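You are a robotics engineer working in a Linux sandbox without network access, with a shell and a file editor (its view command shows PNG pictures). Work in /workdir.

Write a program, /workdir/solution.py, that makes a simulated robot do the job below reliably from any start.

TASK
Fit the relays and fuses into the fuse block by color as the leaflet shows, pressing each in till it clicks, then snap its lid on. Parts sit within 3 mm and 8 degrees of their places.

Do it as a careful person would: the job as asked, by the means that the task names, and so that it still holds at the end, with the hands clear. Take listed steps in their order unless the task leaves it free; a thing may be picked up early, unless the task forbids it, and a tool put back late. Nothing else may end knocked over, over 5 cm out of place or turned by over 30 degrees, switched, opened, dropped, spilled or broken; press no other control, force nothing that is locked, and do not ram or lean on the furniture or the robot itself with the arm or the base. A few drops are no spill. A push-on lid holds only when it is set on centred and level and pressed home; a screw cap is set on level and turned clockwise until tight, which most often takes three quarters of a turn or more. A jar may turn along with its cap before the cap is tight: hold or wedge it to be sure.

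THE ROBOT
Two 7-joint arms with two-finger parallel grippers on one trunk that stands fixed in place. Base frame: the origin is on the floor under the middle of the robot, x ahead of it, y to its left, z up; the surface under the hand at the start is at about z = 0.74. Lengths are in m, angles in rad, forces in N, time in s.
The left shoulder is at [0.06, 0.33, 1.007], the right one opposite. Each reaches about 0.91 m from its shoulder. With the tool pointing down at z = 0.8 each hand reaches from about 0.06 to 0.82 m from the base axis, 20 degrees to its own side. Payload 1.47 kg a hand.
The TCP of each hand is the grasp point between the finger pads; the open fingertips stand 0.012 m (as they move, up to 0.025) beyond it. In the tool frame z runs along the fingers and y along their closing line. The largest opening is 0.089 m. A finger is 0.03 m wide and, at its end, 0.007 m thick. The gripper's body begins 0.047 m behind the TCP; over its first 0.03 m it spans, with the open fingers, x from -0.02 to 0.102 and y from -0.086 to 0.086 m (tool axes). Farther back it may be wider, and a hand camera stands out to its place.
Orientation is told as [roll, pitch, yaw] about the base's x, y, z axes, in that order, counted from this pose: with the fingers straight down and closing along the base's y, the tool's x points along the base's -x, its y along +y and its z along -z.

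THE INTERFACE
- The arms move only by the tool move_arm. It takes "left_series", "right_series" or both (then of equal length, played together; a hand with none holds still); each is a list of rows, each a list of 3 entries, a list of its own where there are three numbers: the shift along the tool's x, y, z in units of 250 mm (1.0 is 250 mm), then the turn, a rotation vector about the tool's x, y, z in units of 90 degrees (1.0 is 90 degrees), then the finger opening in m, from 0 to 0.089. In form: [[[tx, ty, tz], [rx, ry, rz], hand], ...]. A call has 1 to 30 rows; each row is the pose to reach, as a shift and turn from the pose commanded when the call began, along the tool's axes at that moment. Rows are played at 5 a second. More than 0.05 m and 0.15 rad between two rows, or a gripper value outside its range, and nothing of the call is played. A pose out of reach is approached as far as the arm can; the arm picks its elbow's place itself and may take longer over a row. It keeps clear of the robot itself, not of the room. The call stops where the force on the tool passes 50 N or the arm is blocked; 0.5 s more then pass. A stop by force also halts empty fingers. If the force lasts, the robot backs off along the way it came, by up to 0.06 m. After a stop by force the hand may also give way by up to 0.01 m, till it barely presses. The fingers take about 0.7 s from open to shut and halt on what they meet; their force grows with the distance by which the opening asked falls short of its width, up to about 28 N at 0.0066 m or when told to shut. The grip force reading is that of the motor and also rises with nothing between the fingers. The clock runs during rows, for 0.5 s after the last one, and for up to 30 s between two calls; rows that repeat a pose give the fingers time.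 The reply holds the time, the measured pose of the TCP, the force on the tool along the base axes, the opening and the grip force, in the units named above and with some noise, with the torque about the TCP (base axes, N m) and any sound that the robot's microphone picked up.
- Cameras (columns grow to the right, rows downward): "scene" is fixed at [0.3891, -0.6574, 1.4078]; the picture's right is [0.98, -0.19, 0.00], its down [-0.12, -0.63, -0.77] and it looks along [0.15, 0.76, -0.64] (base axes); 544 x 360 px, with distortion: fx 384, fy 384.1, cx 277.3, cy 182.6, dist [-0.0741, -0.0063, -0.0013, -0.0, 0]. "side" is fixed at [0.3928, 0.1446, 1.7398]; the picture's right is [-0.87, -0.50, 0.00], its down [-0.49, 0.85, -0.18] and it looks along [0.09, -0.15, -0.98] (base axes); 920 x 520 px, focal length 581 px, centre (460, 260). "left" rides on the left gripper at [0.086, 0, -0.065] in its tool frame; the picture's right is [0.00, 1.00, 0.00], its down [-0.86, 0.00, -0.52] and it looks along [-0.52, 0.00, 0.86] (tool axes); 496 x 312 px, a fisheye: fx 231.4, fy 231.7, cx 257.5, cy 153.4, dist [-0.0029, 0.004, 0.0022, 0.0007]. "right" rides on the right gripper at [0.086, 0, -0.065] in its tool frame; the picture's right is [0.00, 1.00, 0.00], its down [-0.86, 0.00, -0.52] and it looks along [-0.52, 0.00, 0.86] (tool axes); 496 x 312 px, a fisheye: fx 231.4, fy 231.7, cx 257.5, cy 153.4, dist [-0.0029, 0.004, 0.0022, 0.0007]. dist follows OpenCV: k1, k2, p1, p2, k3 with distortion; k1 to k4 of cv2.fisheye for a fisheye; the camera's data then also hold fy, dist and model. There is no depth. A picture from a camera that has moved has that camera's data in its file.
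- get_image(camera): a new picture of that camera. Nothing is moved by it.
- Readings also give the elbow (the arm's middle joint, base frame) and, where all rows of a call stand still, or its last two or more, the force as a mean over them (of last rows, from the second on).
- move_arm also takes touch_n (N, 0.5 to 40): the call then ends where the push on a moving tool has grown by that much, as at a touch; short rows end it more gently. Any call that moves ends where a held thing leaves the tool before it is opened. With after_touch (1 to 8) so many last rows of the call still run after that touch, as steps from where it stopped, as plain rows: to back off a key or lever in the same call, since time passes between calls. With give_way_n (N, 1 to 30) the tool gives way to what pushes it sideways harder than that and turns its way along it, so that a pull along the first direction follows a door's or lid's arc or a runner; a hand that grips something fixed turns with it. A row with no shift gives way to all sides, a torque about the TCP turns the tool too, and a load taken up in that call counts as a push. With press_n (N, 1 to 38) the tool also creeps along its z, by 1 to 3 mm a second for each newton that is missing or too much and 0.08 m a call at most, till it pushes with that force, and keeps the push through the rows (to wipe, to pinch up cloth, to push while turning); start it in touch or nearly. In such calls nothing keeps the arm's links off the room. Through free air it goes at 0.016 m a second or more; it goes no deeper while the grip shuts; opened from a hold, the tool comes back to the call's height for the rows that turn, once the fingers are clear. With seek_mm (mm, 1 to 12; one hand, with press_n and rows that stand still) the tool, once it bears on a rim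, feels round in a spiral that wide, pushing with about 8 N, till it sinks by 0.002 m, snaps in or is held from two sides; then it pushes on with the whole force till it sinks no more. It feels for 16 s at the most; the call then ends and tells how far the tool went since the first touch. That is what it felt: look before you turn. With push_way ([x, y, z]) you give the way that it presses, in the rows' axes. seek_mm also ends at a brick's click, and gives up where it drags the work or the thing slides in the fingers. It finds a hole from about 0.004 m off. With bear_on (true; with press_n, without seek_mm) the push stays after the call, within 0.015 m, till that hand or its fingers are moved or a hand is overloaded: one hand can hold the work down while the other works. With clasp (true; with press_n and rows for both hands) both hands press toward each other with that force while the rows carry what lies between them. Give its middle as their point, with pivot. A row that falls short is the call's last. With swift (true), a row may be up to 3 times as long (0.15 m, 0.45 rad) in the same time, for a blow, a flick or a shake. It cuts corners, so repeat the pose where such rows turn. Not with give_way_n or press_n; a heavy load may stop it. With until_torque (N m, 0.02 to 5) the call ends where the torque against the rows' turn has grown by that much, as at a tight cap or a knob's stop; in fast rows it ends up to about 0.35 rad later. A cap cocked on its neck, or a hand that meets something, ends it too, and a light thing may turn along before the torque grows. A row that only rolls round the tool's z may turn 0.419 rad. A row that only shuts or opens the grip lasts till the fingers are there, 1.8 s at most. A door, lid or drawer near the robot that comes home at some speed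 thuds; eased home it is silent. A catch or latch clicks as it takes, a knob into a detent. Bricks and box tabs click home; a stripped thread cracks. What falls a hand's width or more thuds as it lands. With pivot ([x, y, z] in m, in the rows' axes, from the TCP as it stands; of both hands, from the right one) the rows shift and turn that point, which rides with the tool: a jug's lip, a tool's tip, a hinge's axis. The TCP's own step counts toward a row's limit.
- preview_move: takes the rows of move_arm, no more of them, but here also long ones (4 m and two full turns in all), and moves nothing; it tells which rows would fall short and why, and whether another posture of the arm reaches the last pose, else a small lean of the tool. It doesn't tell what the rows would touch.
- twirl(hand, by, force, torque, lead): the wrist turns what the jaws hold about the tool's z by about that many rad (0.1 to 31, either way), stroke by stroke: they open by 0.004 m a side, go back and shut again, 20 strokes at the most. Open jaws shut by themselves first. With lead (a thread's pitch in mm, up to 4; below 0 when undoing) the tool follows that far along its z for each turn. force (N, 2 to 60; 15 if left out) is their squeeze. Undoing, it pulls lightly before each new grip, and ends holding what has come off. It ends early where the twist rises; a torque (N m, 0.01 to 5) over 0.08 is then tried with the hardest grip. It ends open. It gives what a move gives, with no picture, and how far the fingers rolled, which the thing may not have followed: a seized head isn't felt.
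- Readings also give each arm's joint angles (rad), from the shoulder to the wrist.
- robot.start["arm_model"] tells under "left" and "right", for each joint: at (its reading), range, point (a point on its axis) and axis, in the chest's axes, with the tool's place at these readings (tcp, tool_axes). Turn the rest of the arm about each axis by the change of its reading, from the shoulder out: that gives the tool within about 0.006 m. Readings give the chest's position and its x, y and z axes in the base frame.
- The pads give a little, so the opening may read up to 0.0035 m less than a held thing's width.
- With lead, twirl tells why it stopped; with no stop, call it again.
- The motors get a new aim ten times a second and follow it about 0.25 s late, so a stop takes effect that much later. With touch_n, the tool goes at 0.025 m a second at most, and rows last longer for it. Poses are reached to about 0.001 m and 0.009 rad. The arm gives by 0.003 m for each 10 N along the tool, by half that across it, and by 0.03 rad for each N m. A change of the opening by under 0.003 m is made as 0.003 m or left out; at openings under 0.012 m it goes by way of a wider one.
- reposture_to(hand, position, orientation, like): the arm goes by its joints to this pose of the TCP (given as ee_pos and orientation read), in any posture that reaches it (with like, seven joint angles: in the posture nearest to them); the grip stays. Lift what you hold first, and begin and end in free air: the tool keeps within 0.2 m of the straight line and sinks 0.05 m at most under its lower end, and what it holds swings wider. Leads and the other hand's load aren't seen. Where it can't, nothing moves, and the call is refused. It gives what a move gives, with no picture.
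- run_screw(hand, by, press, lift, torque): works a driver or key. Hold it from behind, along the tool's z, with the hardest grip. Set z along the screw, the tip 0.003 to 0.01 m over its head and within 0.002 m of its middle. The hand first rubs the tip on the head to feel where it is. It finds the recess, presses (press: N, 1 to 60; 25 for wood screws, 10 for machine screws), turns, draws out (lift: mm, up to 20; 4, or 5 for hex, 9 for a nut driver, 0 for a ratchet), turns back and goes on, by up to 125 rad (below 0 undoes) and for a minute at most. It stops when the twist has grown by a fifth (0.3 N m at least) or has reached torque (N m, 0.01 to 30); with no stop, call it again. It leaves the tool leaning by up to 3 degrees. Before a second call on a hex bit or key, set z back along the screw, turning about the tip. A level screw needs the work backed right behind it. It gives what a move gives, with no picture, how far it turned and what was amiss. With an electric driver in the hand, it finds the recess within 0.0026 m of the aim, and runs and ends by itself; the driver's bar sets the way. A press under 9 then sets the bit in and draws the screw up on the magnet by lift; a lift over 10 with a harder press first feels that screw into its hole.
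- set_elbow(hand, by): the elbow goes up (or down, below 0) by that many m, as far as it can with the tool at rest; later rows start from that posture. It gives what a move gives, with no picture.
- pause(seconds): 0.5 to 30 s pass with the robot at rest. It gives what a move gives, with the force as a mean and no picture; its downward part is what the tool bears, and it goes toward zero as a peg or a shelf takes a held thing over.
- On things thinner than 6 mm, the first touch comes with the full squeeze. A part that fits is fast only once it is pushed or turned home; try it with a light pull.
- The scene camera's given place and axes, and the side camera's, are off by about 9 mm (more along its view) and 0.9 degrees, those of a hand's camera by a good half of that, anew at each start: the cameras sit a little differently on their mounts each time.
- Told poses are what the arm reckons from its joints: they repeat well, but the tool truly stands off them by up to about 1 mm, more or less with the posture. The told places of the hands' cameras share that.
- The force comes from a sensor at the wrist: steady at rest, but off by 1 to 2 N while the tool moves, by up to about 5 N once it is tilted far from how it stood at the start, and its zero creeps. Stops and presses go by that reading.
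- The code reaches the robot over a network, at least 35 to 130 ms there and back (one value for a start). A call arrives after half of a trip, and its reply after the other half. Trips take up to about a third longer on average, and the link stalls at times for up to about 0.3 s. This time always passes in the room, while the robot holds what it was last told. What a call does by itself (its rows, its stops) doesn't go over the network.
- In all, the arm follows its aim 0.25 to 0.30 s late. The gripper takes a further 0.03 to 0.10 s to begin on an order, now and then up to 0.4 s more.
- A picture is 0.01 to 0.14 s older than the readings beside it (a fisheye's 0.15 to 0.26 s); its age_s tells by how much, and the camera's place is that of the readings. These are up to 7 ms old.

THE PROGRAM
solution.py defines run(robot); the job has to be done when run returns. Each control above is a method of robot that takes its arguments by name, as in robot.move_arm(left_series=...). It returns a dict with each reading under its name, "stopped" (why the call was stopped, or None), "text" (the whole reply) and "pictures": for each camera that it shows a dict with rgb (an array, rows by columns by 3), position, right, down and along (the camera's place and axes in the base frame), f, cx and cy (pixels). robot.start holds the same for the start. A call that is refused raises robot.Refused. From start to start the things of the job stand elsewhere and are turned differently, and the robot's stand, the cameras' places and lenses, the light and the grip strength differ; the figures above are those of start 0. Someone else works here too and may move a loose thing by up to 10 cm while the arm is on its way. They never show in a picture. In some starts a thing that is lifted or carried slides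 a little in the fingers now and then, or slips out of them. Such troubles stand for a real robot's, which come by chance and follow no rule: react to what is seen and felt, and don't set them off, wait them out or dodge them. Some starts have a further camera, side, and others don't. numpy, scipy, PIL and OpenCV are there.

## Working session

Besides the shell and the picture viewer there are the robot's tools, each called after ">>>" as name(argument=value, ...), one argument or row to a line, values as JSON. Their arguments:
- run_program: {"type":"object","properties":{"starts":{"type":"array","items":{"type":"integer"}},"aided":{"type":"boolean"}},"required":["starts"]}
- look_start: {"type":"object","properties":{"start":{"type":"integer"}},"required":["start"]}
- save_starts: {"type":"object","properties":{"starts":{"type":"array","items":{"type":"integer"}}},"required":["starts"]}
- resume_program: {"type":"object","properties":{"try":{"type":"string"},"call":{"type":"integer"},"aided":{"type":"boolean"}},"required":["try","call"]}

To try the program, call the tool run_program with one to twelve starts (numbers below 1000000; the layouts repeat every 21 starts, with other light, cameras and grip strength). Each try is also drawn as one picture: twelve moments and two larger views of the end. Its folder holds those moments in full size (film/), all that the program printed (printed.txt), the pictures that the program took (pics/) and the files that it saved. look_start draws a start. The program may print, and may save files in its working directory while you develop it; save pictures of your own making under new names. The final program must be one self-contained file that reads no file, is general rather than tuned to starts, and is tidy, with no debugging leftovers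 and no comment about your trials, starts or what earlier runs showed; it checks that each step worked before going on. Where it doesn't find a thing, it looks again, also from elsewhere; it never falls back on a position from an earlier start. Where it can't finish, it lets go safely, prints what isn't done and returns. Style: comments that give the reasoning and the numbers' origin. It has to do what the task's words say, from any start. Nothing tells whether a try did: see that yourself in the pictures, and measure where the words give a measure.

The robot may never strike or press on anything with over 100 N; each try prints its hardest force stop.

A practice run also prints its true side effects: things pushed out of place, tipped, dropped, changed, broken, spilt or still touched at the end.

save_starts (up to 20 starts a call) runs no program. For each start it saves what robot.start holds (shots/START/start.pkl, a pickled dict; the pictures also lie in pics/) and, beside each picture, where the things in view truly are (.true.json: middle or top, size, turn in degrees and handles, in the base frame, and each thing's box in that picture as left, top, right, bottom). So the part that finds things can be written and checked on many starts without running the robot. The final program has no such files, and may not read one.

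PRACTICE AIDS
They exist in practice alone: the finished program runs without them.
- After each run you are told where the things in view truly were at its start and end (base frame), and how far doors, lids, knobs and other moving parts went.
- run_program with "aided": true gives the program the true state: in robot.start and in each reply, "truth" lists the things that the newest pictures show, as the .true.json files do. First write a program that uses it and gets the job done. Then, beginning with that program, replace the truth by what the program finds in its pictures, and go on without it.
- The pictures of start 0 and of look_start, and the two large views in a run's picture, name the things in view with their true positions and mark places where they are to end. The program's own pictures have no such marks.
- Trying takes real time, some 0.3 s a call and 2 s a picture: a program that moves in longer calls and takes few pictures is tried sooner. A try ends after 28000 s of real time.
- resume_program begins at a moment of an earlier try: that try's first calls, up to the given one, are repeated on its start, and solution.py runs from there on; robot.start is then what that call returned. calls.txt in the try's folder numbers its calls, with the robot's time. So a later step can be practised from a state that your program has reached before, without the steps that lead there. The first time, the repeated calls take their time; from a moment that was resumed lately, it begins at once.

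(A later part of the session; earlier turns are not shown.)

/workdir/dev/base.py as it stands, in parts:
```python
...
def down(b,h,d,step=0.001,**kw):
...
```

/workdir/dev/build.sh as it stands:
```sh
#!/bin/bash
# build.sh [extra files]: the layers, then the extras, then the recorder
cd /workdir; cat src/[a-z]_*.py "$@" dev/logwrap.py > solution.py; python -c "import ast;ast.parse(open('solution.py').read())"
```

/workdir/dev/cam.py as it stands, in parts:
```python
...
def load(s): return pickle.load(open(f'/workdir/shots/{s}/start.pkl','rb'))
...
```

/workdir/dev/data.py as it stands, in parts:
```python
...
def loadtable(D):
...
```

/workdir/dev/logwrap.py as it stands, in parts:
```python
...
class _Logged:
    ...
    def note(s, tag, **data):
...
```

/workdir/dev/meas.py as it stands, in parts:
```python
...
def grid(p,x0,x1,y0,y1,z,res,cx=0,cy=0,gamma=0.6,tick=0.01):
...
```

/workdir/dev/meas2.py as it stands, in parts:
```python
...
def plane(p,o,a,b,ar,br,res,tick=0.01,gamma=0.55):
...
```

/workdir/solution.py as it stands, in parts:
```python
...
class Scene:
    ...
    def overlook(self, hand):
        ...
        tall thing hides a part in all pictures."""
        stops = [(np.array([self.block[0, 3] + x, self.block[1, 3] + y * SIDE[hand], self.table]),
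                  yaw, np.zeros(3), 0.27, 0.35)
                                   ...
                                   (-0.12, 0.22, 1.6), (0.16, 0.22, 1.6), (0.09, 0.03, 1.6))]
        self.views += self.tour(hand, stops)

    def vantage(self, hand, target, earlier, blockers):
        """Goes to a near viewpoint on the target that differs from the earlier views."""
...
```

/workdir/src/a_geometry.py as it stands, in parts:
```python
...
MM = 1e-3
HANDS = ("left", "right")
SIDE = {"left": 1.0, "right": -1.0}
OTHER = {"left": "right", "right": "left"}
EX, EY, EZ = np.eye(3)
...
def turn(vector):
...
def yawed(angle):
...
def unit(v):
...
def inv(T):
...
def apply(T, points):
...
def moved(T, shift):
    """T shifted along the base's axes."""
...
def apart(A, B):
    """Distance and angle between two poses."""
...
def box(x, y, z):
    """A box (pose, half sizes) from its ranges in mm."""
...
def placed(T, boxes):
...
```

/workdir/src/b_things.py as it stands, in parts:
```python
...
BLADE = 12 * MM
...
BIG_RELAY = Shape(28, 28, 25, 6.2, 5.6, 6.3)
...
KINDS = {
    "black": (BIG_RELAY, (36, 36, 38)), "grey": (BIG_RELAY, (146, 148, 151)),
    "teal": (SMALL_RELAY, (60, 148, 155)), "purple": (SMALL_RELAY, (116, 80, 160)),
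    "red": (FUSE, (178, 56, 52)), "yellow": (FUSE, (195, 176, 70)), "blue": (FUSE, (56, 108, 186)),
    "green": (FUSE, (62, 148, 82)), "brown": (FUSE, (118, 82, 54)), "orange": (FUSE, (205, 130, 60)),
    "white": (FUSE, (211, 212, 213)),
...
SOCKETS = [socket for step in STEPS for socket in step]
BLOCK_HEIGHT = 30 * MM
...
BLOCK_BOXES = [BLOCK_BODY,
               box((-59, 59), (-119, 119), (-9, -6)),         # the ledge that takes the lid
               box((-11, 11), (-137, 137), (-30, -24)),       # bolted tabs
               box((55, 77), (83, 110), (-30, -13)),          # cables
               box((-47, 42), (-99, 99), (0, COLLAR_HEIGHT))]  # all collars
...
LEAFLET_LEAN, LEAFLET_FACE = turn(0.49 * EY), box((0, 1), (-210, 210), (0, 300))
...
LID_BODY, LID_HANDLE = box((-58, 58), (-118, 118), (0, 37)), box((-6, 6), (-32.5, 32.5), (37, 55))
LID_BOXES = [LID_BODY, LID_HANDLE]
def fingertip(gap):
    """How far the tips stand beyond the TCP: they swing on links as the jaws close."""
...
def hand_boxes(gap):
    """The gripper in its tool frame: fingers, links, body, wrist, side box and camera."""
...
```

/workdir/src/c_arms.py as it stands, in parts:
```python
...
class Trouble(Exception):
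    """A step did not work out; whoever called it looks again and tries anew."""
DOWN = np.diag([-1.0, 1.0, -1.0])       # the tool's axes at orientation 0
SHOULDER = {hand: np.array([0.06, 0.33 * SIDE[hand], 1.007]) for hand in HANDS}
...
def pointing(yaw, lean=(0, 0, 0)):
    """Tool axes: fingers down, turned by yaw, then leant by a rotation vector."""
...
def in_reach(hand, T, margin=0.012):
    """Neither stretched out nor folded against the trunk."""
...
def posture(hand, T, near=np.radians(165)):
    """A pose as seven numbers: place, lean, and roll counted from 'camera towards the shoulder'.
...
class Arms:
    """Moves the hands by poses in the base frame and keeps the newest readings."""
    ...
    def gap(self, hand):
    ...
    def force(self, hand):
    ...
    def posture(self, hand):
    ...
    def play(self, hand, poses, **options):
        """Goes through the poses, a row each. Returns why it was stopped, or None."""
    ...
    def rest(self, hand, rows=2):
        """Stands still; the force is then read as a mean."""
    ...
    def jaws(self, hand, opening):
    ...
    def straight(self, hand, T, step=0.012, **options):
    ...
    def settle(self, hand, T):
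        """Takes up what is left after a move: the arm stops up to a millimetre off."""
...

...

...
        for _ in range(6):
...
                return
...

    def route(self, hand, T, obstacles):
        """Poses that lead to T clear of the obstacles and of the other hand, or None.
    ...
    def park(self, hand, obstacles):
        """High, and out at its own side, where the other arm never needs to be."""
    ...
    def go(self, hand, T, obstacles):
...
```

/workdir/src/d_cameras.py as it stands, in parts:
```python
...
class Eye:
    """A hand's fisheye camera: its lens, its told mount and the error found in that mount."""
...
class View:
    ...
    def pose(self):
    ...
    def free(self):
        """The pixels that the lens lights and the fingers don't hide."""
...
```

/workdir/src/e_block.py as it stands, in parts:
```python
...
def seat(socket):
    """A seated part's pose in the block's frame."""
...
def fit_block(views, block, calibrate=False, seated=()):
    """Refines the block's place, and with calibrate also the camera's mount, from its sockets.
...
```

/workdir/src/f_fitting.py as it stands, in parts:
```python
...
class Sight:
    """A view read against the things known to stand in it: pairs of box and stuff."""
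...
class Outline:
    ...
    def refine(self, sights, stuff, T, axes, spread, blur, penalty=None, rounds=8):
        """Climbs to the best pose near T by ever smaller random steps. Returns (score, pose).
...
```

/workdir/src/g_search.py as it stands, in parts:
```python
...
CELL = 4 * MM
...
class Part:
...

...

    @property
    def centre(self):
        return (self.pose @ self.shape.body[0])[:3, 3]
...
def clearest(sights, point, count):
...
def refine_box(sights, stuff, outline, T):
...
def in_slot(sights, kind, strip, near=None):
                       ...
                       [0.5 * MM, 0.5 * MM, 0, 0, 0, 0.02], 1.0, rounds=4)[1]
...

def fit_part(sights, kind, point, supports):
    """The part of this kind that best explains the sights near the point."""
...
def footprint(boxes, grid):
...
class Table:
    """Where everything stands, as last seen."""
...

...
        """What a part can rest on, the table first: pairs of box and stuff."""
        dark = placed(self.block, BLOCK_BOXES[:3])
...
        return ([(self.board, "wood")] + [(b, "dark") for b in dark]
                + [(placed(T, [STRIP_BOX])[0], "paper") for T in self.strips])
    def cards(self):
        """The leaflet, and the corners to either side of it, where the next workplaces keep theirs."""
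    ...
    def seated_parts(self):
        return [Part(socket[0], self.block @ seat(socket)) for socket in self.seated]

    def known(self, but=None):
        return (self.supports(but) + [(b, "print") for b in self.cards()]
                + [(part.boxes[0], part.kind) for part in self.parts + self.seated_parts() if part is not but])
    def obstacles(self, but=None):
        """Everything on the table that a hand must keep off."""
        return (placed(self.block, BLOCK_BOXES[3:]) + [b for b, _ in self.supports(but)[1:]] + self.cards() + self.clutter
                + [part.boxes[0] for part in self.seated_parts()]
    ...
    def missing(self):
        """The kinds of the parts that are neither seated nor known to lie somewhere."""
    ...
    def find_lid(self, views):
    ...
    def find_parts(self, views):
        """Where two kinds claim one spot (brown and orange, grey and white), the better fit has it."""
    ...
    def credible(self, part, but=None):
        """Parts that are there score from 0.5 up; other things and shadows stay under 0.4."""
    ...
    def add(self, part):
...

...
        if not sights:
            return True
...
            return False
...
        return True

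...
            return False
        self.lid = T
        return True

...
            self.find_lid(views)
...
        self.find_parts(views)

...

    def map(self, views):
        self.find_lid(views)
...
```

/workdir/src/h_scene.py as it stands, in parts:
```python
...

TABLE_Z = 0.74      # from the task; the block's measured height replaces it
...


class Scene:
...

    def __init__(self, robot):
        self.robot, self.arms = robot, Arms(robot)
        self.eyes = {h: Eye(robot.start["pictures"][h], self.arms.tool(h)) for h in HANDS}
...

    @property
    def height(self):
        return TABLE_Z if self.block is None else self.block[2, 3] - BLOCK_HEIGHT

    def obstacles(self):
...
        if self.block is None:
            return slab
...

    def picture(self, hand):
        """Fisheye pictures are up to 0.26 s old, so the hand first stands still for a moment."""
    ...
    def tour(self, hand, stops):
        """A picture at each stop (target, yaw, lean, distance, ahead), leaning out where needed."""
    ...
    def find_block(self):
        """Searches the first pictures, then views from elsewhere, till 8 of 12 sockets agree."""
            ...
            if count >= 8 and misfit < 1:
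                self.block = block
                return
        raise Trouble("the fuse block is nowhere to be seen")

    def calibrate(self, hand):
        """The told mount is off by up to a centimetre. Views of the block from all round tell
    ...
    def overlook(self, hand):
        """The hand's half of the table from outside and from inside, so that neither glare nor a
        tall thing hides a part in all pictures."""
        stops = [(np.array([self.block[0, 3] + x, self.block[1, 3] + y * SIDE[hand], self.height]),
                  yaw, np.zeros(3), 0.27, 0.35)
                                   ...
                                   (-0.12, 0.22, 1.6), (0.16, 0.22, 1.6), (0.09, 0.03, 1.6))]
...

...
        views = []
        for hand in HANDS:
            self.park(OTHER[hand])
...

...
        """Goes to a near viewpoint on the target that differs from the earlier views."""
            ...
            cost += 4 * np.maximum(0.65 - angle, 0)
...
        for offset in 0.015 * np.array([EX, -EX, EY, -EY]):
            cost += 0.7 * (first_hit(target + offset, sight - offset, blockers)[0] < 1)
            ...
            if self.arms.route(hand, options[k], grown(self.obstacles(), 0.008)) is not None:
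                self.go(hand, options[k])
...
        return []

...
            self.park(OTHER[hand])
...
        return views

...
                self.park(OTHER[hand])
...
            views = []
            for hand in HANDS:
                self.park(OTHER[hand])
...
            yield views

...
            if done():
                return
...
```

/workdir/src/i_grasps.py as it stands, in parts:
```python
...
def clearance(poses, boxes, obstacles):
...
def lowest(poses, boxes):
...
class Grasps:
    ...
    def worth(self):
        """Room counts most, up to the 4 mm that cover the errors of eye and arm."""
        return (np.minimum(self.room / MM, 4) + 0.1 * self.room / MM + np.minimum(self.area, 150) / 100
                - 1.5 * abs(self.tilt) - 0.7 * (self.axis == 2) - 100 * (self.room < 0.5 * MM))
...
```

```bash
cd /workdir && ls src && python - <<'E'
p='/workdir/src/h_scene.py'; s=open(p).read()
i=s.index('class Scene'); j=s.index('    def picture')
s=s[:i]+'''class Scene:
    """The robot at its table, and the moves that serve to look at it."""

    def __init__(self, robot):
        self.robot, self.arms = robot, Arms(robot)
        self.eyes = {h: Eye(robot.start["pictures"][h], self.arms.tool(h)) for h in HANDS}
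        self.block = self.table = None

    @property
    def height(self):
        return TABLE_Z if self.block is None else self.block[2, 3] - BLOCK_HEIGHT

    def obstacles(self):
        """Hands travel above all that lies on the table, so it doesn't matter if some of it is moved."""
        slab = placed(pose(self.height * EZ), [box((0, 1500), (-1000, 1000), (-50, HEADROOM / MM))])
        if self.table is not None and self.table.cards():
            return slab + self.table.cards()
        if self.block is None:
            return slab
        # Till the leaflet is found, the hands keep off all that is more than 0.24 m behind the block.
        behind = self.block @ pose([0.24, 0, -BLOCK_HEIGHT], LEAFLET_LEAN)
        return slab + placed(behind, [box((0, 100), (-800, 400), (0, 300))])

'''+s[j:]
s=s.replace('''        self.block = block
        self.views += views
''','''        self.block = block
        return views
''')
s=s.replace("self.block[1, 3] + y * SIDE[hand], self.table]),","self.block[1, 3] + y * SIDE[hand], self.height]),")
s=s.replace('''        self.views += self.tour(hand, stops)
''','''        return self.tour(hand, stops)

    def survey(self):
        self.find_block()
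        views = []
        for hand in HANDS:
            self.park(OTHER[hand])
            views += self.calibrate(hand) + self.overlook(hand)
        self.table = Table(self.block)
        self.table.map(views)
''')
s=s.replace("def vantage(self, hand, target, earlier, blockers):","def vantage(self, hand, target, earlier):")
s=s.replace('''        for offset in 0.015 *''','''        blockers = [b for b, _ in self.table.supports()[1:]]
        for offset in 0.015 *''')
s=s.replace('''                self.go(hand, options[k])
                return True
        return False''','''                self.go(hand, options[k])
                return [self.picture(hand)]
        return []

    def study(self, point, views=(), count=2):
        """Adds near views of a point, by the hand that is nearer to it, till there are enough."""
        hand = min(HANDS, key=lambda h: np.linalg.norm(SHOULDER[h] - point))
        views = list(views)
        for _ in range(count - len(views)):
            self.park(OTHER[hand])
            views += self.vantage(hand, point, views)
        return views

    def search(self, done, point=None):
        """Looks for what has gone astray: first round the point, then over the whole table."""
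        def rounds():
            if point is not None:
                hand = min(HANDS, key=lambda h: np.linalg.norm(SHOULDER[h] - point))
                self.park(OTHER[hand])
                target = np.r_[point[:2], self.height]
                yield self.tour(hand, [(target, yaw, np.zeros(3), 0.24, 0.35) for yaw in (1.6, 3.1, 4.6)])
            views = []
            for hand in HANDS:
                self.park(OTHER[hand])
                views += self.overlook(hand)
            yield views

        for views in rounds():
            self.table.update(views)
            if done():
                return
        raise Trouble("it is nowhere to be seen")
''')
s=s.replace('''TABLE_Z = 0.74      # from the task; the block's measured height replaces it
''','''TABLE_Z = 0.74      # from the task; the block's measured height replaces it
HEADROOM = 0.058    # the lid with its handle, and a seated relay, are 55 mm tall
''')
open(p,'w').write(s)
p='/workdir/src/i_grasps.py'; s=open(p).read()
s=s.replace('''HEADROOM = 0.058    # no thing on the table is taller than this but the leaflets


''','')
open(p,'w').write(s)
p='/workdir/src/g_search.py'; s=open(p).read()
s=s.replace("            self.log.append(part)\n","")
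s=s.replace('''    def map(self, views):''','''    def confirm(self, part, views):
        """Whether the part still lies where it was seen; if so its pose is brought up to date."""
        sights = clearest(self.sights(views, part), part.centre + 0.012 * EZ, 3)
        if not sights:
            return True
        spread = np.array([1.5 * MM, 1.5 * MM, 0, 0, 0, 0.05])
        score, T = OUTLINES[part.shape].refine(sights, part.kind, part.pose, np.eye(3), spread, 1.0,
                                               lambda steps: 0.01 * ((steps / (spread + 1e-9)) ** 2).sum(1))
        print("   confirm", part.kind, "%.2f" % part.score, "%.2f" % score, np.round((T - part.pose)[:2, 3] * 1e3, 1))
        if score + 0.35 * part.slotted < 0.55 * part.score:
            return False
        part.pose = T
        return True

    def confirm_lid(self, views):
        sights = clearest(self.sights(views, "lid"), apply(self.lid, LID_HANDLE[0][None, :3, 3])[0] + 0.01 * EZ, 4)
        score, T = refine_box(sights, "dark", LID_OUTLINE, self.lid)
        print("   confirm lid %.2f" % score, np.round((T - self.lid)[:2, 3] * 1e3, 1))
        if score < 0.25 or apart(T, self.lid)[0] > 6 * MM:
            return False
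        self.lid = T
        return True

    def update(self, views):
        """Forgets what the views show to be gone, and searches them for all that is missing."""
        if self.lid is None or (self.shown(views, self.lid[:3, 3] + 0.06 * EZ) and not self.confirm_lid(views)):
            self.find_lid(views)
        self.parts = [part for part in self.parts
                      if not self.shown(views, part.centre + 0.02 * EZ) or self.confirm(part, views)]
        self.find_parts(views)

    def shown(self, views, point):
        """Whether the point lies near, and well within, one of the views."""
        return any(np.linalg.norm(ray) < 0.3 and unit(ray)[2] > 0.85
                   for ray in (apply(inv(view.pose), point[None])[0] for view in views))

    def map(self, views):''')
s=s.replace('''    def __init__(self, kind, T, score):
        self.kind, self.shape, self.pose, self.score = kind, KINDS[kind][0], T, score
''','''    def __init__(self, kind, T, score=1.0, slotted=False):
        self.kind, self.shape, self.pose, self.score, self.slotted = kind, KINDS[kind][0], T, score, slotted
''')
s=s.replace("return Part(kind, T, scores.max() + 0.35)","return Part(kind, T, scores.max() + 0.35, slotted=True)")
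s=s.replace('''    def supports(self):
        """What a part can rest on, the table first: pairs of box and stuff."""
        dark = placed(self.block, BLOCK_BOXES[:3]) + ([] if self.lid is None else placed(self.lid, LID_BOXES))
''','''    def supports(self, but=None):
        """What a part can rest on, the table first: pairs of box and stuff."""
        dark = placed(self.block, BLOCK_BOXES[:3])
        if self.lid is not None and but != "lid":
            dark += placed(self.lid, LID_BOXES)
''')
s=s.replace('''return (self.supports() + [(b, "print")''','''return (self.supports(but) + [(b, "print")''')
s=s.replace('''[b for b, _ in self.supports()[1:]] + self.cards() + self.clutter''','''[b for b, _ in self.supports(but)[1:]] + self.cards() + self.clutter''')
s=s.replace("Part(socket[0], self.block @ seat(socket), 1.0)","Part(socket[0], self.block @ seat(socket))")
open(p,'w').write(s)
p='/workdir/src/c_arms.py'; s=open(p).read()
s=s.replace('''    def route(self, hand''','''    def nudge(self, hand, shift, **options):
        """A shift of the pose that is commanded; under load the hand itself follows only in part."""
        return self.play(hand, [moved(self.tool(hand), shift)] * 3, **options)

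    def relax(self, hand, zero):
        """Backs off till the hand bears next to nothing, lest it spring forward on letting go.
        The arm gives 0.3 mm per newton along the tool and half that across it."""
        for _ in range(6):
            R, push = self.tool(hand)[:3, :3], self.force(hand) - zero
            if np.linalg.norm(push) < 2.5:
                return
            self.nudge(hand, R @ (np.array([0.15, 0.15, 0.3]) * MM * (push @ R)))

    def route(self, hand''')
open(p,'w').write(s)
E
cat > src/j_handling.py <<'E'


# ---------------------------------------------------------------- handling a part

TOUCH = 4.0     # N: above the 1 to 2 N by which the sensor is off while the tool moves


class Lost(Trouble):
    """The thing is no longer where it was thought to be."""

    def __init__(self, why, point):
        super().__init__(why)
        self.point = point


class Handler(Scene):
    """Takes parts up, passes them from hand to hand and puts them down."""

    def __init__(self, robot):
        super().__init__(robot)
        self.held = {hand: None for hand in HANDS}      # a Part with its pose in the tool's frame
        self.failures = []

    def hold(self, hand, part):
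        self.held[hand], self.arms.load[hand] = part, [] if part is None else part.boxes

    def width(self, hand):
        part = self.held[hand]
        return 2 * np.abs(part.pose[1, :3]) @ part.shape.hull[1]

    def check_grip(self, hand):
        """The pads give, so the opening reads up to 3.5 mm less than the width of what they hold."""
        if not -4 * MM < self.arms.gap(hand) - self.width(hand) < 2.5 * MM:
            raise Lost(f"the {hand} hand has no proper hold", self.arms.tool(hand)[:3, 3])

    def carry(self, hand, T):
        try:
            self.go(hand, T)
        finally:
            self.check_grip(hand)

    def feel_to(self, hand, T):
        """Goes straight to T but stops at a touch. Returns how far short of it that was."""
        if not self.arms.straight(hand, T, touch_n=TOUCH):
            self.arms.settle(hand, T)
        return apart(self.arms.tool(hand), T)[0]

    def rise(self, hand):
        """Straight up till hand and load are above all else."""
        T = self.arms.tool(hand)
        gain = self.height + HEADROOM + 0.01 - lowest(T, self.arms.boxes(hand))
        if gain > 2 * MM:
            self.arms.straight(hand, moved(T, gain * EZ))

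    def let_go(self, hand, play):
        """Opens a little and draws the fingers back along their length."""
        self.arms.jaws(hand, max(self.arms.gap(hand), self.width(hand)) + 2 * play)
        self.hold(hand, None)
        self.arms.straight(hand, backed(self.arms.tool(hand), self.height))

    def hover(self, plan):
        self.park(OTHER[plan.hand])
        self.arms.opening[plan.hand] = plan.opening
        self.go(plan.hand, backed(plan.tool, self.height))
        self.arms.settle(plan.hand, backed(plan.tool, self.height))
        return self.picture(plan.hand)

    def take(self, plan):
        hand = plan.hand
        self.failures.append((hand, plan.tool))
        self.arms.straight(hand, backed(plan.tool, self.height))
        short = self.feel_to(hand, plan.tool)
        print("   take", hand, plan.use, "short %.1f" % (short * 1e3), self.arms.force(hand))
        if short > 2.5 * MM:
            raise Lost("the fingers met something on their way down", plan.thing.centre)
        if short > 0.6 * MM:
            self.arms.nudge(hand, -1 * MM * plan.tool[:3, 2])
        T = inv(self.arms.tool(hand)) @ plan.thing.pose
        self.arms.jaws(hand, 0)
        print("   gap %.1f of %.1f" % (self.arms.gap(hand) * 1e3, plan.width * 1e3), self.arms.force(hand))
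        self.hold(hand, squared(plan.thing.at(T)))
        self.check_grip(hand)
        self.rise(hand)
        self.check_grip(hand)
        self.failures.pop()

    def pick(self, plan):
        """Takes a part, after a last look at it and its neighbours: someone may have moved them."""
        part, views = plan.thing, [self.hover(plan)]
        if not self.table.confirm(part, views):
            self.table.parts.remove(part)
            raise Lost("it is not where it was", part.centre)
        for other in list(self.table.parts):
            if other is not part and np.linalg.norm(other.centre - part.centre) < 0.06 and self.table.shown(
                    views, other.centre) and not self.table.confirm(other, views):
                self.table.parts.remove(other)
        self.table.parts.remove(part)
        self.take(plan)

    def measure(self, hand, views):
        """Refits the held part to views taken as the hands now stand. Between the pads it can only
        shift and turn in their plane. Returns how far its blades' end has moved."""
        part, tool = self.held[hand], self.arms.tool(hand)
        known = self.table.known("lid" if part.kind == "lid" else None)
        for h in HANDS:
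            boxes = placed(self.arms.tool(h), hand_boxes(self.arms.gap(h)))
            known += [(b, "dark") for b in boxes[:6]] + [(b, "room") for b in boxes[6:9]]
        sights, spread = [Sight(view, known) for view in views], np.array([2.5 * MM, 0.7 * MM, 2.5 * MM, 0, 0.12, 0])
        T = tool @ part.pose
        for blur, size in ((2.0, 1.0), (1.0, 0.3)):
            score, T = OUTLINES[part.shape].refine(
                sights, part.kind, T, tool[:3, :3], size * spread, blur,
                lambda steps: 0.008 * ((steps / (spread + 1e-9)) ** 2).sum(1))
        seen = squared(part.at(inv(tool) @ T))
        tips = -BLADE * EZ[None]
        change = np.linalg.norm(apply(seen.pose, tips) - apply(part.pose, tips))
        print("   measure", hand, len(views), "%.2f" % score, np.round((inv(tool) @ T - part.pose)[:3, 3] * 1e3, 1),
              "%.1f deg" % np.degrees(apart(seen.pose, part.pose)[1]))
        self.robot.note("measure", hand=hand, kind=part.kind, before=tool @ part.pose, after=T, n=len(views),
                        errors={h: self.eyes[h].error for h in HANDS})
        if score > 0.2:
            self.hold(hand, seen)
        return change

    def meeting(self, taker):
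        """Where the taker holds a part at a hand-over: in front of the block, with both hands leaning
        45 degrees towards each other and 15 degrees back, which keeps the wrists off their stops."""
        R = turn(0.26 * EY) @ pointing(np.pi, -SIDE[taker] * np.pi / 4 * EX)
        return pose([self.block[0, 3] - 0.18, -0.015 * SIDE[taker] * -1, self.height + 0.145], R)

    def head_hold(self, giver):
        """The taker's pose in the part's frame: crosswise to the giver's fingers, and as deep on
        the head as leaves 2.5 mm between the hands. None if less than 8 mm of the head is free."""
        part = self.held[giver]
        y = -SIDE[giver] * np.round(part.pose[2, :3]) * (1, 1, 0)
        if abs(y).sum() != 1:
            return None
        width = np.abs(y) @ part.shape.size
        giving = placed(inv(part.pose), hand_boxes(self.width(giver) + 4 * MM))
        for depth in np.arange(14, 7.9, -0.5) * MM:
            hold = pose((part.shape.size[2] - depth + fingertip(width)) * EZ, np.stack([np.cross(y, -EZ), y, -EZ], 1))
            if min(clearance(hold[None], hand_boxes(width + play), giving)[0] for play in (0, 14 * MM)) > 2.5 * MM:
                return hold
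        return None

    def pass_on(self, giver):
        """Hands the part over, so that the other hand has it by the head. False if it is held badly for that."""
        taker, arms = OTHER[giver], self.arms
        hold = self.head_hold(giver)
        if hold is None:
            return False
        self.carry(giver, self.meeting(taker) @ inv(self.held[giver].pose @ hold))
        own = self.picture(giver)
        width = np.abs(hold[:3, 1]) @ self.held[giver].shape.size
        arms.opening[taker] = width + 14 * MM
        self.go(taker, self.meeting(taker) @ pose(-0.06 * EZ))
        self.measure(giver, [own, self.picture(taker)])
        self.check_grip(giver)
        hold = self.head_hold(giver)
        if hold is None:
            return False
        part = self.held[giver].at(arms.tool(giver) @ self.held[giver].pose)
        arms.straight(taker, part.pose @ hold @ pose(-0.04 * EZ))
        short = self.feel_to(taker, part.pose @ hold)
        print("   taker short %.1f" % (short * 1e3), "depth %.1f" % (1e3 * (part.shape.size[2] + fingertip(width) - hold[2, 3])), arms.force(taker))
        if short > 2 * MM:
            arms.straight(taker, arms.tool(taker) @ pose(-0.06 * EZ))
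            return False
        T = inv(arms.tool(taker)) @ part.pose
        arms.jaws(taker, 0)
        print("   gap %.1f of %.1f" % (arms.gap(taker) * 1e3, width * 1e3), arms.force(taker), arms.force(giver))
        self.hold(taker, squared(part.at(T)))
        self.check_grip(taker)
        arms.jaws(giver, self.width(giver) + 10 * MM)
        self.hold(giver, None)
        arms.straight(giver, arms.tool(giver) @ pose(-0.07 * EZ))
        self.check_grip(taker)
        self.measure(taker, [self.picture(giver), self.picture(taker)])
        return True

    def laid(self, hand):
        """The tool's axes with which the held part lies flat, or so nearly that it falls flat,
        turning the tool about its closing line as little as will do."""
        part = self.held[hand]
        options = []
        for angle in np.radians(np.arange(-60, 61, 1.0)):
            R = pointing(0) @ turn(angle * EY)
            up = np.abs((R @ part.pose[:3, :3])[2])
            body, fingers = lowest(pose(R=R), part.boxes), lowest(pose(R=R), self.arms.boxes(hand)[:11])
            off_flat = np.arccos(min(1, max(up[1], up[0] - 0.02 * (part.shape is not BIG_RELAY))))
            options.append((off_flat + 0.1 * abs(angle) + 100 * max(0, body + 0.5 * MM - fingers), angle))
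        return pointing(0) @ turn(min(options)[1] * EY)

    def free_spots(self):
        """Points on bare table that both hands reach with ease, the roomiest first."""
        table = self.table
        taken = ~table.top | footprint(table.obstacles(), table.grid)
        room = cv2.distanceTransform(np.pad(~taken, 1).astype(np.uint8), cv2.DIST_L2, 5)[1:-1, 1:-1] * CELL
        points, room = table.grid[::5, ::5].reshape(-1, 3), room[::5, ::5].ravel()
        worth = np.minimum(room, 0.075) - 0.1 * np.linalg.norm(points[:, :2] - (0.4, 0), axis=1)
        for hand in HANDS:
            worth -= ~in_reach(hand, pose(points + 0.03 * EZ, DOWN), 0.05) | (points[:, 0] < 0.3)
        return points[np.argsort(-worth)[:8]]

    def put_down(self, hand):
        """Lays the held part on a free spot and finds out how it came to rest."""
        part, R, now = self.held[hand], self.laid(hand), self.arms.posture(hand)
        self.park(OTHER[hand])
        for spot in self.free_spots():
            tools = pose(spot, yawed(np.radians(np.arange(0, 360, 15))) @ R)
            tools[:, :3, 3] += spot - apply(tools, part.centre[None])[:, 0]
            tools[:, 2, 3] += self.height - lowest(tools, part.boxes)
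            q = posture(hand, tools)
            cost = np.abs(q[:, 6] - now[6]) + np.abs(q[:, 6] - np.pi) + 3 * np.linalg.norm(q[:, 3:6] - now[3:6], axis=1)
            good = reaches(hand, tools, self.height) & (
                clearance(tools, hand_boxes(self.width(hand) + 14 * MM), self.table.obstacles()) > 0.01)
            if good.any():
                break
        else:
            raise Trouble("there is no room to put it down")
        T = tools[np.where(good, cost, np.inf).argmin()]
        self.carry(hand, moved(T, (HEADROOM + 0.012) * EZ))
        self.arms.rest(hand)
        zero = self.arms.force(hand)
        self.arms.straight(hand, moved(T, 0.018 * EZ))
        self.arms.straight(hand, moved(T, -4 * MM * EZ), step=2 * MM, touch_n=3.0)
        self.arms.rest(hand)
        print("   down %.1f" % (1e3 * (self.arms.tool(hand)[2, 3] - T[2, 3])), self.arms.force(hand) - zero)
        self.arms.relax(hand, zero)
        point = (self.arms.tool(hand) @ part.pose @ part.shape.body[0])[:3, 3]
        self.let_go(hand, 7 * MM)
        seen = fit_part(self.table.sights([self.picture(hand)]), part.kind, point, self.table.supports()[:1])
        print("   laid %.2f" % seen.score, np.round((seen.centre - point) * 1e3, 1))
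        if not self.table.credible(seen):
            raise Lost("it did not stay where it was put", point)
        self.table.add(seen)


def squared(part):
    """A held part as the pads force it to be: centred between them, with a face flat on each."""
    R = part.pose[:3, :3]
    normal = R[:, np.abs(R[1]).argmax()]
    normal = normal * np.sign(normal[1])
    middle = part.shape.hull[0]
    centre = (part.pose @ middle)[:3, 3] * (1, 0, 1)
    return part.at(pose(centre, turn(np.cross(normal, EY)) @ R) @ inv(middle))
E
cat > src/k_job.py <<'E'


# ---------------------------------------------------------------- the job

class Job(Handler):
    def aim(self, hand, socket, lift):
        """The tool's pose that has the held part so high over its seat, the nearer way round."""
        tools = self.block @ seat(socket) @ pose(lift * EZ, yawed(np.array([0, np.pi]))) @ inv(self.held[hand].pose)
        cost = np.abs(posture(hand, tools)[:, 6] - np.pi) + 10 * ~in_reach(hand, tools, 0.004)
        return tools[cost.argmin()]

    def press(self, hand, home, limit=42.0):
        """Pushes down in small steps till it clicks, giving way to what pushes the hand sideways."""
        arms = self.arms
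        arms.rest(hand)
        zero, clicks = arms.force(hand), arms.clicks
        arms.straight(hand, home, step=2 * MM, touch_n=3.0)
        arms.rest(hand)
        for _ in range(40):
            push = arms.force(hand) - zero
            print("      press", np.round((arms.tool(hand) - home)[:3, 3] * 1e3, 1), np.round(push, 1), arms.clicks - clicks)
            if arms.clicks > clicks or push[2] > limit or arms.tool(hand)[2, 3] < home[2, 3] - 0.012:
                break
            if arms.nudge(hand, np.r_[0.15 * MM * push[:2], -1.5 * MM]):
                break
        left = arms.tool(hand)[2, 3] - home[2, 3]
        arms.relax(hand, zero)
        return arms.clicks > clicks, left

    def insert(self, hand, socket):
        self.park(OTHER[hand])
        self.carry(hand, self.aim(hand, socket, 0.065))
        view = self.picture(hand)
        block, count, misfit = fit_block([view], self.block, seated=self.table.seated)
        print("   block", count, "%.2f" % misfit, np.round((block - self.block)[:3, 3] * 1e3, 1))
        self.measure(hand, [view])
        self.arms.straight(hand, self.aim(hand, socket, BLADE + 5 * MM), touch_n=TOUCH)
        self.arms.settle(hand, self.aim(hand, socket, BLADE + 5 * MM))
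        clicked, left = self.press(hand, self.aim(hand, socket, 0))
        if not clicked:
            self.rise(hand)
            raise Trouble("it did not click")
        self.let_go(hand, 3.5 * MM)
        self.table.seated.append(socket)
        self.picture(hand)

    def fit(self, socket):
        kind, home = socket[0], self.block @ seat(socket)
        for _ in range(4):
            if not any(part.kind == kind for part in self.table.parts):
                self.search(lambda: any(part.kind == kind for part in self.table.parts))
            plans = [plan_part(self.table, part, home, self.failures) for part in self.table.parts if part.kind == kind]
            plan = max(filter(None, plans), key=lambda plan: plan.worth, default=None)
            if plan is None:
                raise Trouble("no way to take it")
            print(kind, plan.use, plan.hand, "room %.1f" % (plan.room * 1e3), "t", self.arms.reading["t"])
            self.pick(plan)
            if plan.use == "fit":
                return self.insert(plan.hand, socket)
            if plan.use == "pass" and self.pass_on(plan.hand):
                return self.insert(OTHER[plan.hand], socket)
            self.put_down(plan.hand)
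        raise Trouble("it could not be taken by its head")

    def recover(self, trouble):
        for hand in HANDS:
            if self.held[hand] is not None and isinstance(trouble, Lost):
                self.let_go(hand, 3 * MM)
            self.rise(hand)
        for hand in HANDS:
            if self.held[hand] is not None:
                self.put_down(hand)
        if isinstance(trouble, Lost):
            self.search(lambda: not self.table.missing(), trouble.point)


def run(robot):
    job = Job(robot)
    job.survey()
    print("missing", job.table.missing(), "t", job.arms.reading["t"])
    for socket in SOCKETS:
        for _ in range(2):
            try:
                job.fit(socket)
                break
            except Trouble as trouble:
                print("TROUBLE", socket, trouble)
                try:
                    job.recover(trouble)
                except Trouble as trouble:
                    print("TROUBLE in recovery", trouble)
    print("seated", len(job.table.seated), job.arms.reading["t"])
E
python - <<'E'
p='/workdir/src/g_search.py'; s=open(p).read()
s=s.replace('''    @property
    def centre(self):''','''    def at(self, T):
        return Part(self.kind, T)

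    @property
    def centre(self):''')
open(p,'w').write(s)
E
cat > /tmp/t.py <<'E'
import sys; sys.path.insert(0,'/workdir/dev')
from data import *
class D: name='6'; block=pickle.load(open('/tmp/table6.pkl','rb'))[0]
T=loadtable(D); T.parts=T.found
J=Job.__new__(Job); J.block=T.block; J.table=T; J.held={}
class A: load={}; boxes=lambda s,h: hand_boxes(.029)+s.load[h]
J.arms=A()
for so in SOCKETS:
    p=[p for p in T.parts if p.kind==so[0]][0]; P=plan_part(T,p,T.block@seat(so),[])
    J.hold(P.hand,squared(p.at(inv(P.hold))))
    if P.use=='pass':
        h=J.head_hold(P.hand); Tg=J.meeting(OTHER[P.hand])@inv(J.held[P.hand].pose@h)
        print(so[0],P.hand,'cover %.1f depth %.1f'%(P.hold[2,3]*1e3+15,1e3*(p.shape.size[2]+.025-h[2,3])),Tg[:3,3],Tg[:3,2],posture(P.hand,Tg)[6],lowest(Tg,hand_boxes(.029))-T.height,J.meeting(OTHER[P.hand])[:3,2])
    else: print(so[0],P.use,J.laid(P.hand)[:,2])
print(J.free_spots())
E
python /tmp/t.py
```

```text
a_geometry.py
b_things.py
c_arms.py
d_cameras.py
e_block.py
f_fitting.py
g_search.py
h_scene.py
i_grasps.py
grey fit [-0.866  0.    -0.5  ]
black right cover 6.5 depth 14.0 [ 0.3494 -0.0066  0.8451] [ 0.1818 -0.7071  0.6833] 2.0737799898607614 -0.14021418902301896 [-0.1818 -0.7071 -0.6833]
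black right cover 6.5 depth 14.0 [ 0.3494 -0.0066  0.8451] [ 0.1818 -0.7071  0.6833] 2.0737799898607614 -0.14021418902301896 [-0.1818 -0.7071 -0.6833]
teal move [ 0.  0. -1.]
purple right cover 11.0 depth 11.0 [ 0.3486 -0.0011  0.842 ] [ 0.1818 -0.7071  0.6833] 2.0794406552891593 -0.1433624382008204 [-0.1818 -0.7071 -0.6833]
green move [ 0.  0. -1.]
blue move [ 0.  0. -1.]
yellow left cover 8.0 depth 11.2 [ 0.3482 -0.0006  0.8405] [0.1818 0.7071 0.6833] 2.0814051781821075 -0.14481209712455234 [-0.1818  0.7071 -0.6833]
red fit [-0.866  0.    -0.5  ]
white left cover 8.0 depth 11.2 [ 0.3482 -0.0006  0.8405] [0.1818 0.7071 0.6833] 2.0814051781821075 -0.14481209712455234 [-0.1818  0.7071 -0.6833]
orange left cover 8.0 depth 11.2 [ 0.3482 -0.0006  0.8405] [0.1818 0.7071 0.6833] 2.0814051781821075 -0.14481209712455234 [-0.1818  0.7071 -0.6833]
brown left cover 8.0 depth 11.2 [ 0.3482 -0.0006  0.8405] [0.1818 0.7071 0.6833] 2.0814051781821075 -0.14481209712455234 [-0.1818  0.7071 -0.6833]
[[ 0.3601 -0.0093  0.7401]
 [ 0.3601  0.0107  0.7401]
 [ 0.36   -0.0293  0.7401]
 [ 0.3602  0.0307  0.7401]
 [ 0.3802  0.0506  0.7401]
 [ 0.3401 -0.0093  0.7401]
 [ 0.3401  0.0107  0.7401]
 [ 0.36   -0.0493  0.7401]]
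```

```bash
cd /workdir && python - <<'E'
p='/workdir/src/j_handling.py'; s=open(p).read()
s=s.replace("y = -SIDE[giver] * np.round","y = SIDE[giver] * np.round").replace("-0.015 * SIDE[taker] * -1","0.015 * SIDE[taker]")
open(p,'w').write(s)
p='/workdir/src/i_grasps.py'; s=open(p).read()
s=s.replace("np.minimum(self.area, 150) / 100","np.sqrt(self.area) / 10")
open(p,'w').write(s)
E
python /tmp/t.py | head -9; dev/build.sh && wc -l solution.py
```

```text
grey fit [-0.866  0.    -0.5  ]
black right cover 11.0 depth 9.5 [ 0.3545 -0.0264  0.8643] [-0.1818  0.7071 -0.6833] 5.1836043127115286 0.08382774545112104 [-0.1818 -0.7071 -0.6833]
black right cover 11.0 depth 9.5 [ 0.3545 -0.0264  0.8643] [-0.1818  0.7071 -0.6833] 5.1836043127115286 0.08382774545112104 [-0.1818 -0.7071 -0.6833]
teal move [ 0.  0. -1.]
purple right cover 11.0 depth 11.0 [ 0.3559 -0.0297  0.8696] [-0.1818  0.7071 -0.6833] 5.173843373060091 0.08912363747889585 [-0.1818 -0.7071 -0.6833]
green move [ 0.  0. -1.]
blue left cover 8.0 depth 11.2 [0.3564 0.0312 0.8713] [-0.1818 -0.7071 -0.6833] 5.169543553972458 0.09079782270057934 [-0.1818  0.7071 -0.6833]
yellow left cover 8.0 depth 11.2 [0.3564 0.0312 0.8713] [-0.1818 -0.7071 -0.6833] 5.169543553972458 0.09079782270057934 [-0.1818  0.7071 -0.6833]
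red fit [-0.866  0.    -0.5  ]
1848 solution.py
```

>>> run_program(
  starts=[0,3],
  aided=true,
)

```text
start 0: the program ran to its end; ended at 1127 s after 787 calls; force stops 2, the hardest at 69 N; side effects: none; picture: runs/016_start0/film.png
truly, at the start (base frame, m): red fuse middle [0.633, 0.235, 0.762], turned 0.0 degrees; yellow fuse middle [0.455, 0.097, 0.744], turned 133.0 degrees; blue fuse middle [0.647, 0.313, 0.744], turned 99.0 degrees; green fuse middle [0.553, 0.235, 0.762], turned 0.0 degrees; brown fuse middle [0.332, 0.065, 0.744], turned 141.0 degrees; orange fuse middle [0.611, 0.163, 0.744], turned 48.0 degrees; white fuse middle [0.728, 0.181, 0.744], turned -176.0 degrees; black relay middle [0.672, -0.282, 0.754], turned -45.0 degrees; grey relay middle [0.577, -0.293, 0.754], turned -8.0 degrees; black relay middle [0.506, -0.249, 0.754], turned -10.0 degrees; purple relay middle [0.735, -0.245, 0.748], turned 6.0 degrees; teal relay middle [0.449, -0.034, 0.748], turned -111.0 degrees; fuse block lid middle [0.7, 0.03, 0.767], turned -90.0 degrees; spacer sleeve middle [0.503, -0.39, 0.751], turned -90.0 degrees; carbon drag washer middle [0.58, -0.393, 0.761], turned -90.0 degrees; decoy wing middle [0.466, 0.6, 0.759], turned -180.0 degrees
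truly, at the end (base frame, m): red fuse middle [0.511, 0.114, 0.775], turned 90.0 degrees; yellow fuse middle [0.511, 0.086, 0.775], turned 90.0 degrees; blue fuse middle [0.578, 0.314, 0.744], turned 97.0 degrees; green fuse middle [0.511, 0.03, 0.776], turned 90.0 degrees; brown fuse middle [0.332, 0.065, 0.744], turned 141.0 degrees; orange fuse middle [0.611, 0.163, 0.744], turned 48.0 degrees; white fuse middle [0.395, -0.002, 0.755], turned 119.0 degrees; black relay middle [0.565, 0.021, 0.777], turned -90.0 degrees; grey relay middle [0.565, 0.067, 0.777], turned -90.0 degrees; black relay middle [0.565, 0.112, 0.777], turned -90.0 degrees; purple relay middle [0.565, -0.022, 0.777], turned -90.0 degrees; teal relay middle [0.565, -0.058, 0.777], turned -90.0 degrees; fuse block lid middle [0.7, 0.03, 0.767], turned -90.0 degrees; decoy wing middle [0.466, 0.6, 0.759], turned -180.0 degrees; spacer sleeve middle [0.503, -0.39, 0.751], turned -90.0 degrees; decoy battery middle [0.713, 0.521, 0.757], turned 0.0 degrees
 0.2 8.4] [0.7 0.4 2.1] 0
      press [1.7 0.2 7.5] [2.3 0.  3.6] 0
      press [2.2 0.1 7. ] [1.5 0.4 4.6] 0
      press [ 2.7 -0.1  5.5] [1.8 0.2 4.3] 0
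      press [ 3.1 -0.1  3.5] [0.6 0.7 4.6] 0
      press [ 3.  -0.1  3.1] [1.3 0.5 6.3] 0
      press [ 3.  -0.   2.5] [-0.7  1.1  8.5] 0
      press [3.1 0.2 2. ] [-0.3  0.2 10.4] 0
      press [ 3.3 -0.1  1.5] [-0.9  0.3 11.3] 0
      press [ 3.4 -0.1  0.6] [-1.5  0.7 12.7] 0
      press [ 3.5 -0.1  0.6] [-2.9  1.2 16.7] 0
      press [ 3.3  0.2 -2.9] [ 0.9 -0.3 10.7] 1
white move left room 6.8 t 993.5
   confirm white 0.47 0.35 [0.5 3. ]
   take left move short 0.1 [-0.2 -0.2 -0.1]
   gap 33.9 of 34.0 [ 0.  -0.1  0.3]
   down -0.1 [0.3 0.3 0.3]
   laid 1.11 [ 7.5 -3.9  0.1]
white pass left room 7.0 t 1027.5
   confirm white 1.11 0.77 [-1.3  8.3]
   take left pass short 0.7 [-0.1 -0.1 -0.1]
   gap 29.1 of 29.0 [-0.1 -0.1  0.1]
   measure left 2 0.19 [ 2.9  0.3 -1.4] 2.2 deg
   taker short 0.6 depth 11.0 [ 0.6 -1.2  0.3]
   gap 8.8 of 9.0 [0.5 0.2 0.9] [-0.6 -1.5 -0.5]
   measure right 2 0.16 [ 0.1 -0.4  0.6] 4.2 deg
   block 4 0.02 [0.4 0.1 0.3]
   measure right 1 0.46 [ 0.1 -0.5 -5.6] 3.0 deg
      press [ 0.  -0.5  7.7] [ 0.8 -0.5 -0.1] 0
      press [ 0.  -0.5  7.7] [-0.3 -0.7  2.4] 0
      press [ 0.1 -0.5  7.5] [-0.7 -1.2  3.7] 0
      press [-0.1 -0.6  5.6] [ 0.5 -1.2  3. ] 0
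      press [ 0.  -0.6  5.1] [-1.9 -1.5  5.5] 0
      press [ 0.  -0.7  4.6] [-1.2 -1.9  6.6] 0
      press [-0.1 -0.7  4.2] [-1.4 -1.2  8. ] 0
      press [-0.1 -0.7  4.2] [-2.7 -1.9 10.4] 0
      press [-0.2 -0.7  4.2] [-4.4 -3.1 14.3] 0
      press [-0.2 -0.7  4.1] [-3.4 -2.4 15.3] 0
      press [-0.2 -0.7  4.1] [-4.9 -3.3 18.7] 0
      press [-0.3 -0.5  4.3] [-2.9 -2.1 19.1] 0
      press [-0.4 -0.5  4.3] [-5.  -3.4 22.9] 0
      press [-0.5 -0.5  4.3] [-5.4 -2.5 24.3] 0
      press [-0.6 -0.5  4.2] [-4.9 -3.  25.6] 0
      press [-0.8 -0.6  4. ] [-4.  -2.6 27.7] 0
      press [-0.8 -1.   3.6] [-3.9 -1.3 28.9] 0
TROUBLE ('white', -29, -84) it did not click
   down -1.6 [ 0.3 -0.1  0.3]
   laid 0.41 [-9.4 -4.9 -5.3]
TROUBLE in recovery it did not stay where it was put
TROUBLE ('white', -29, -84) no clear way for the right hand
orange pass left room 1.9 t 1127.2
TROUBLE ('orange', -29, -56) no clear way for the right hand
orange pass left room 1.9 t 1127.2
TROUBLE ('orange', -29, -56) no clear way for the right hand
TROUBLE ('brown', -29, -28) no way to take it
TROUBLE ('brown', -29, -28) no way to take it
seated 8 1127.2

start 3: the program ran to its end; ended at 281 s after 188 calls; force stops 0; side effects: none; picture: runs/016_start3/film.png
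truly, at the start (base frame, m): red fuse middle [0.52, 0.206, 0.744], turned 139.0 degrees; yellow fuse middle [0.341, 0.034, 0.744], turned -171.0 degrees; blue fuse middle [0.727, 0.082, 0.744], turned 8.0 degrees; green fuse middle [0.486, 0.091, 0.744], turned 171.0 degrees; brown fuse middle [0.425, -0.085, 0.744], turned -41.0 degrees; orange fuse middle [0.604, 0.082, 0.744], turned -134.0 degrees; white fuse middle [0.676, 0.179, 0.744], turned -79.0 degrees; black relay middle [0.597, -0.357, 0.754], turned -100.0 degrees; grey relay middle [0.568, -0.233, 0.754], turned -43.0 degrees; black relay middle [0.369, -0.234, 0.754], turned 75.0 degrees; purple relay middle [0.665, -0.351, 0.748], turned -29.0 degrees; teal relay middle [0.654, -0.238, 0.748], turned -2.0 degrees; fuse block lid middle [0.68, -0.08, 0.767], turned -85.0 degrees
truly, at the end (base frame, m): red fuse middle [0.52, 0.206, 0.744], turned 139.0 degrees; yellow fuse middle [0.341, 0.034, 0.744], turned -171.0 degrees; blue fuse middle [0.727, 0.082, 0.744], turned 8.0 degrees; green fuse middle [0.486, 0.091, 0.744], turned 171.0 degrees; brown fuse middle [0.425, -0.085, 0.744], turned -41.0 degrees; orange fuse middle [0.604, 0.082, 0.744], turned -134.0 degrees; white fuse middle [0.676, 0.179, 0.744], turned -79.0 degrees; black relay middle [0.597, -0.357, 0.754], turned -100.0 degrees; grey relay middle [0.33, -0.057, 0.754], turned -151.0 degrees; black relay middle [0.369, -0.234, 0.754], turned 75.0 degrees; purple relay middle [0.665, -0.351, 0.748], turned -29.0 degrees; teal relay middle [0.654, -0.238, 0.748], turned -2.0 degrees; fuse block lid middle [0.68, -0.08, 0.767], turned -85.0 degrees; spacer sleeve middle [0.503, -0.49, 0.751], turned -90.0 degrees; main gear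 middle [0.503, -0.565, 0.744], turned -90.0 degrees; carbon drag washer middle [0.58, -0.493, 0.761], turned -90.0 degrees
.9  0.4 -5.6] [-5.1  1.4 35.3] 0
      press [-8.9  0.4 -5.8] [-3.9  1.  35.9] 0
      press [-8.8  0.5 -7.6] [-1.9  0.  35.3] 0
      press [-8.5  0.6 -8.9] [-2.   0.1 35.9] 0
      press [-8.5  0.6 -9.4] [-0.2 -0.8 35.7] 0
      press [ -8.7   0.5 -10. ] [-0.9 -0.3 37.2] 0
      press [ -8.7   0.5 -10.1] [-2.   0.3 39. ] 0
      press [ -8.6   0.5 -10.1] [-3.7  1.4 42.2] 0
TROUBLE ('grey', 25, 36) it did not click
   down -4.1 [0.1 0.2 0.1]
   laid 0.70 [-10.9   7.9  -2.3]
grey pass right room 7.0 t 281.0
TROUBLE ('grey', 25, 36) no clear way for the left hand
black pass right room 7.0 t 281.0
TROUBLE ('black', 25, 82) no clear way for the left hand
black pass right room 7.0 t 281.0
TROUBLE ('black', 25, 82) no clear way for the left hand
black pass right room 7.0 t 281.0
TROUBLE ('black', 25, -10) no clear way for the left hand
black pass right room 7.0 t 281.0
TROUBLE ('black', 25, -10) no clear way for the left hand
teal move right room 7.0 t 281.0
TROUBLE ('teal', 25, -88) no clear way for the left hand
teal move right room 7.0 t 281.0
TROUBLE ('teal', 25, -88) no clear way for the left hand
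purple pass right room 7.0 t 281.0
TROUBLE ('purple', 25, -52) no clear way for the left hand
purple pass right room 7.0 t 281.0
TROUBLE ('purple', 25, -52) no clear way for the left hand
green move left room 7.0 t 281.0
TROUBLE ('green', -29, 0) no clear way for the left hand
green move left room 7.0 t 281.0
TROUBLE ('green', -29, 0) no clear way for the left hand
blue move left room 7.0 t 281.0
TROUBLE ('blue', -29, 28) no clear way for the left hand
blue move left room 7.0 t 281.0
TROUBLE ('blue', -29, 28) no clear way for the left hand
yellow pass left room 7.0 t 281.0
TROUBLE ('yellow', -29, 56) no clear way for the left hand
yellow pass left room 7.0 t 281.0
TROUBLE ('yellow', -29, 56) no clear way for the left hand
red pass left room 7.0 t 281.0
TROUBLE ('red', -29, 84) no clear way for the left hand
red pass left room 7.0 t 281.0
TROUBLE ('red', -29, 84) no clear way for the left hand
white move left room 7.0 t 281.0
TROUBLE ('white', -29, -84) no clear way for the left hand
white move left room 7.0 t 281.0
TROUBLE ('white', -29, -84) no clear way for the left hand
orange move left room 5.0 t 281.0
TROUBLE ('orange', -29, -56) no clear way for the left hand
orange move left room 5.0 t 281.0
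TROUBLE ('orange', -29, -56) no clear way for the left hand
TROUBLE ('brown', -29, -28) no way to take it
TROUBLE ('brown', -29, -28) no way to take it
seated 0 281.0
```

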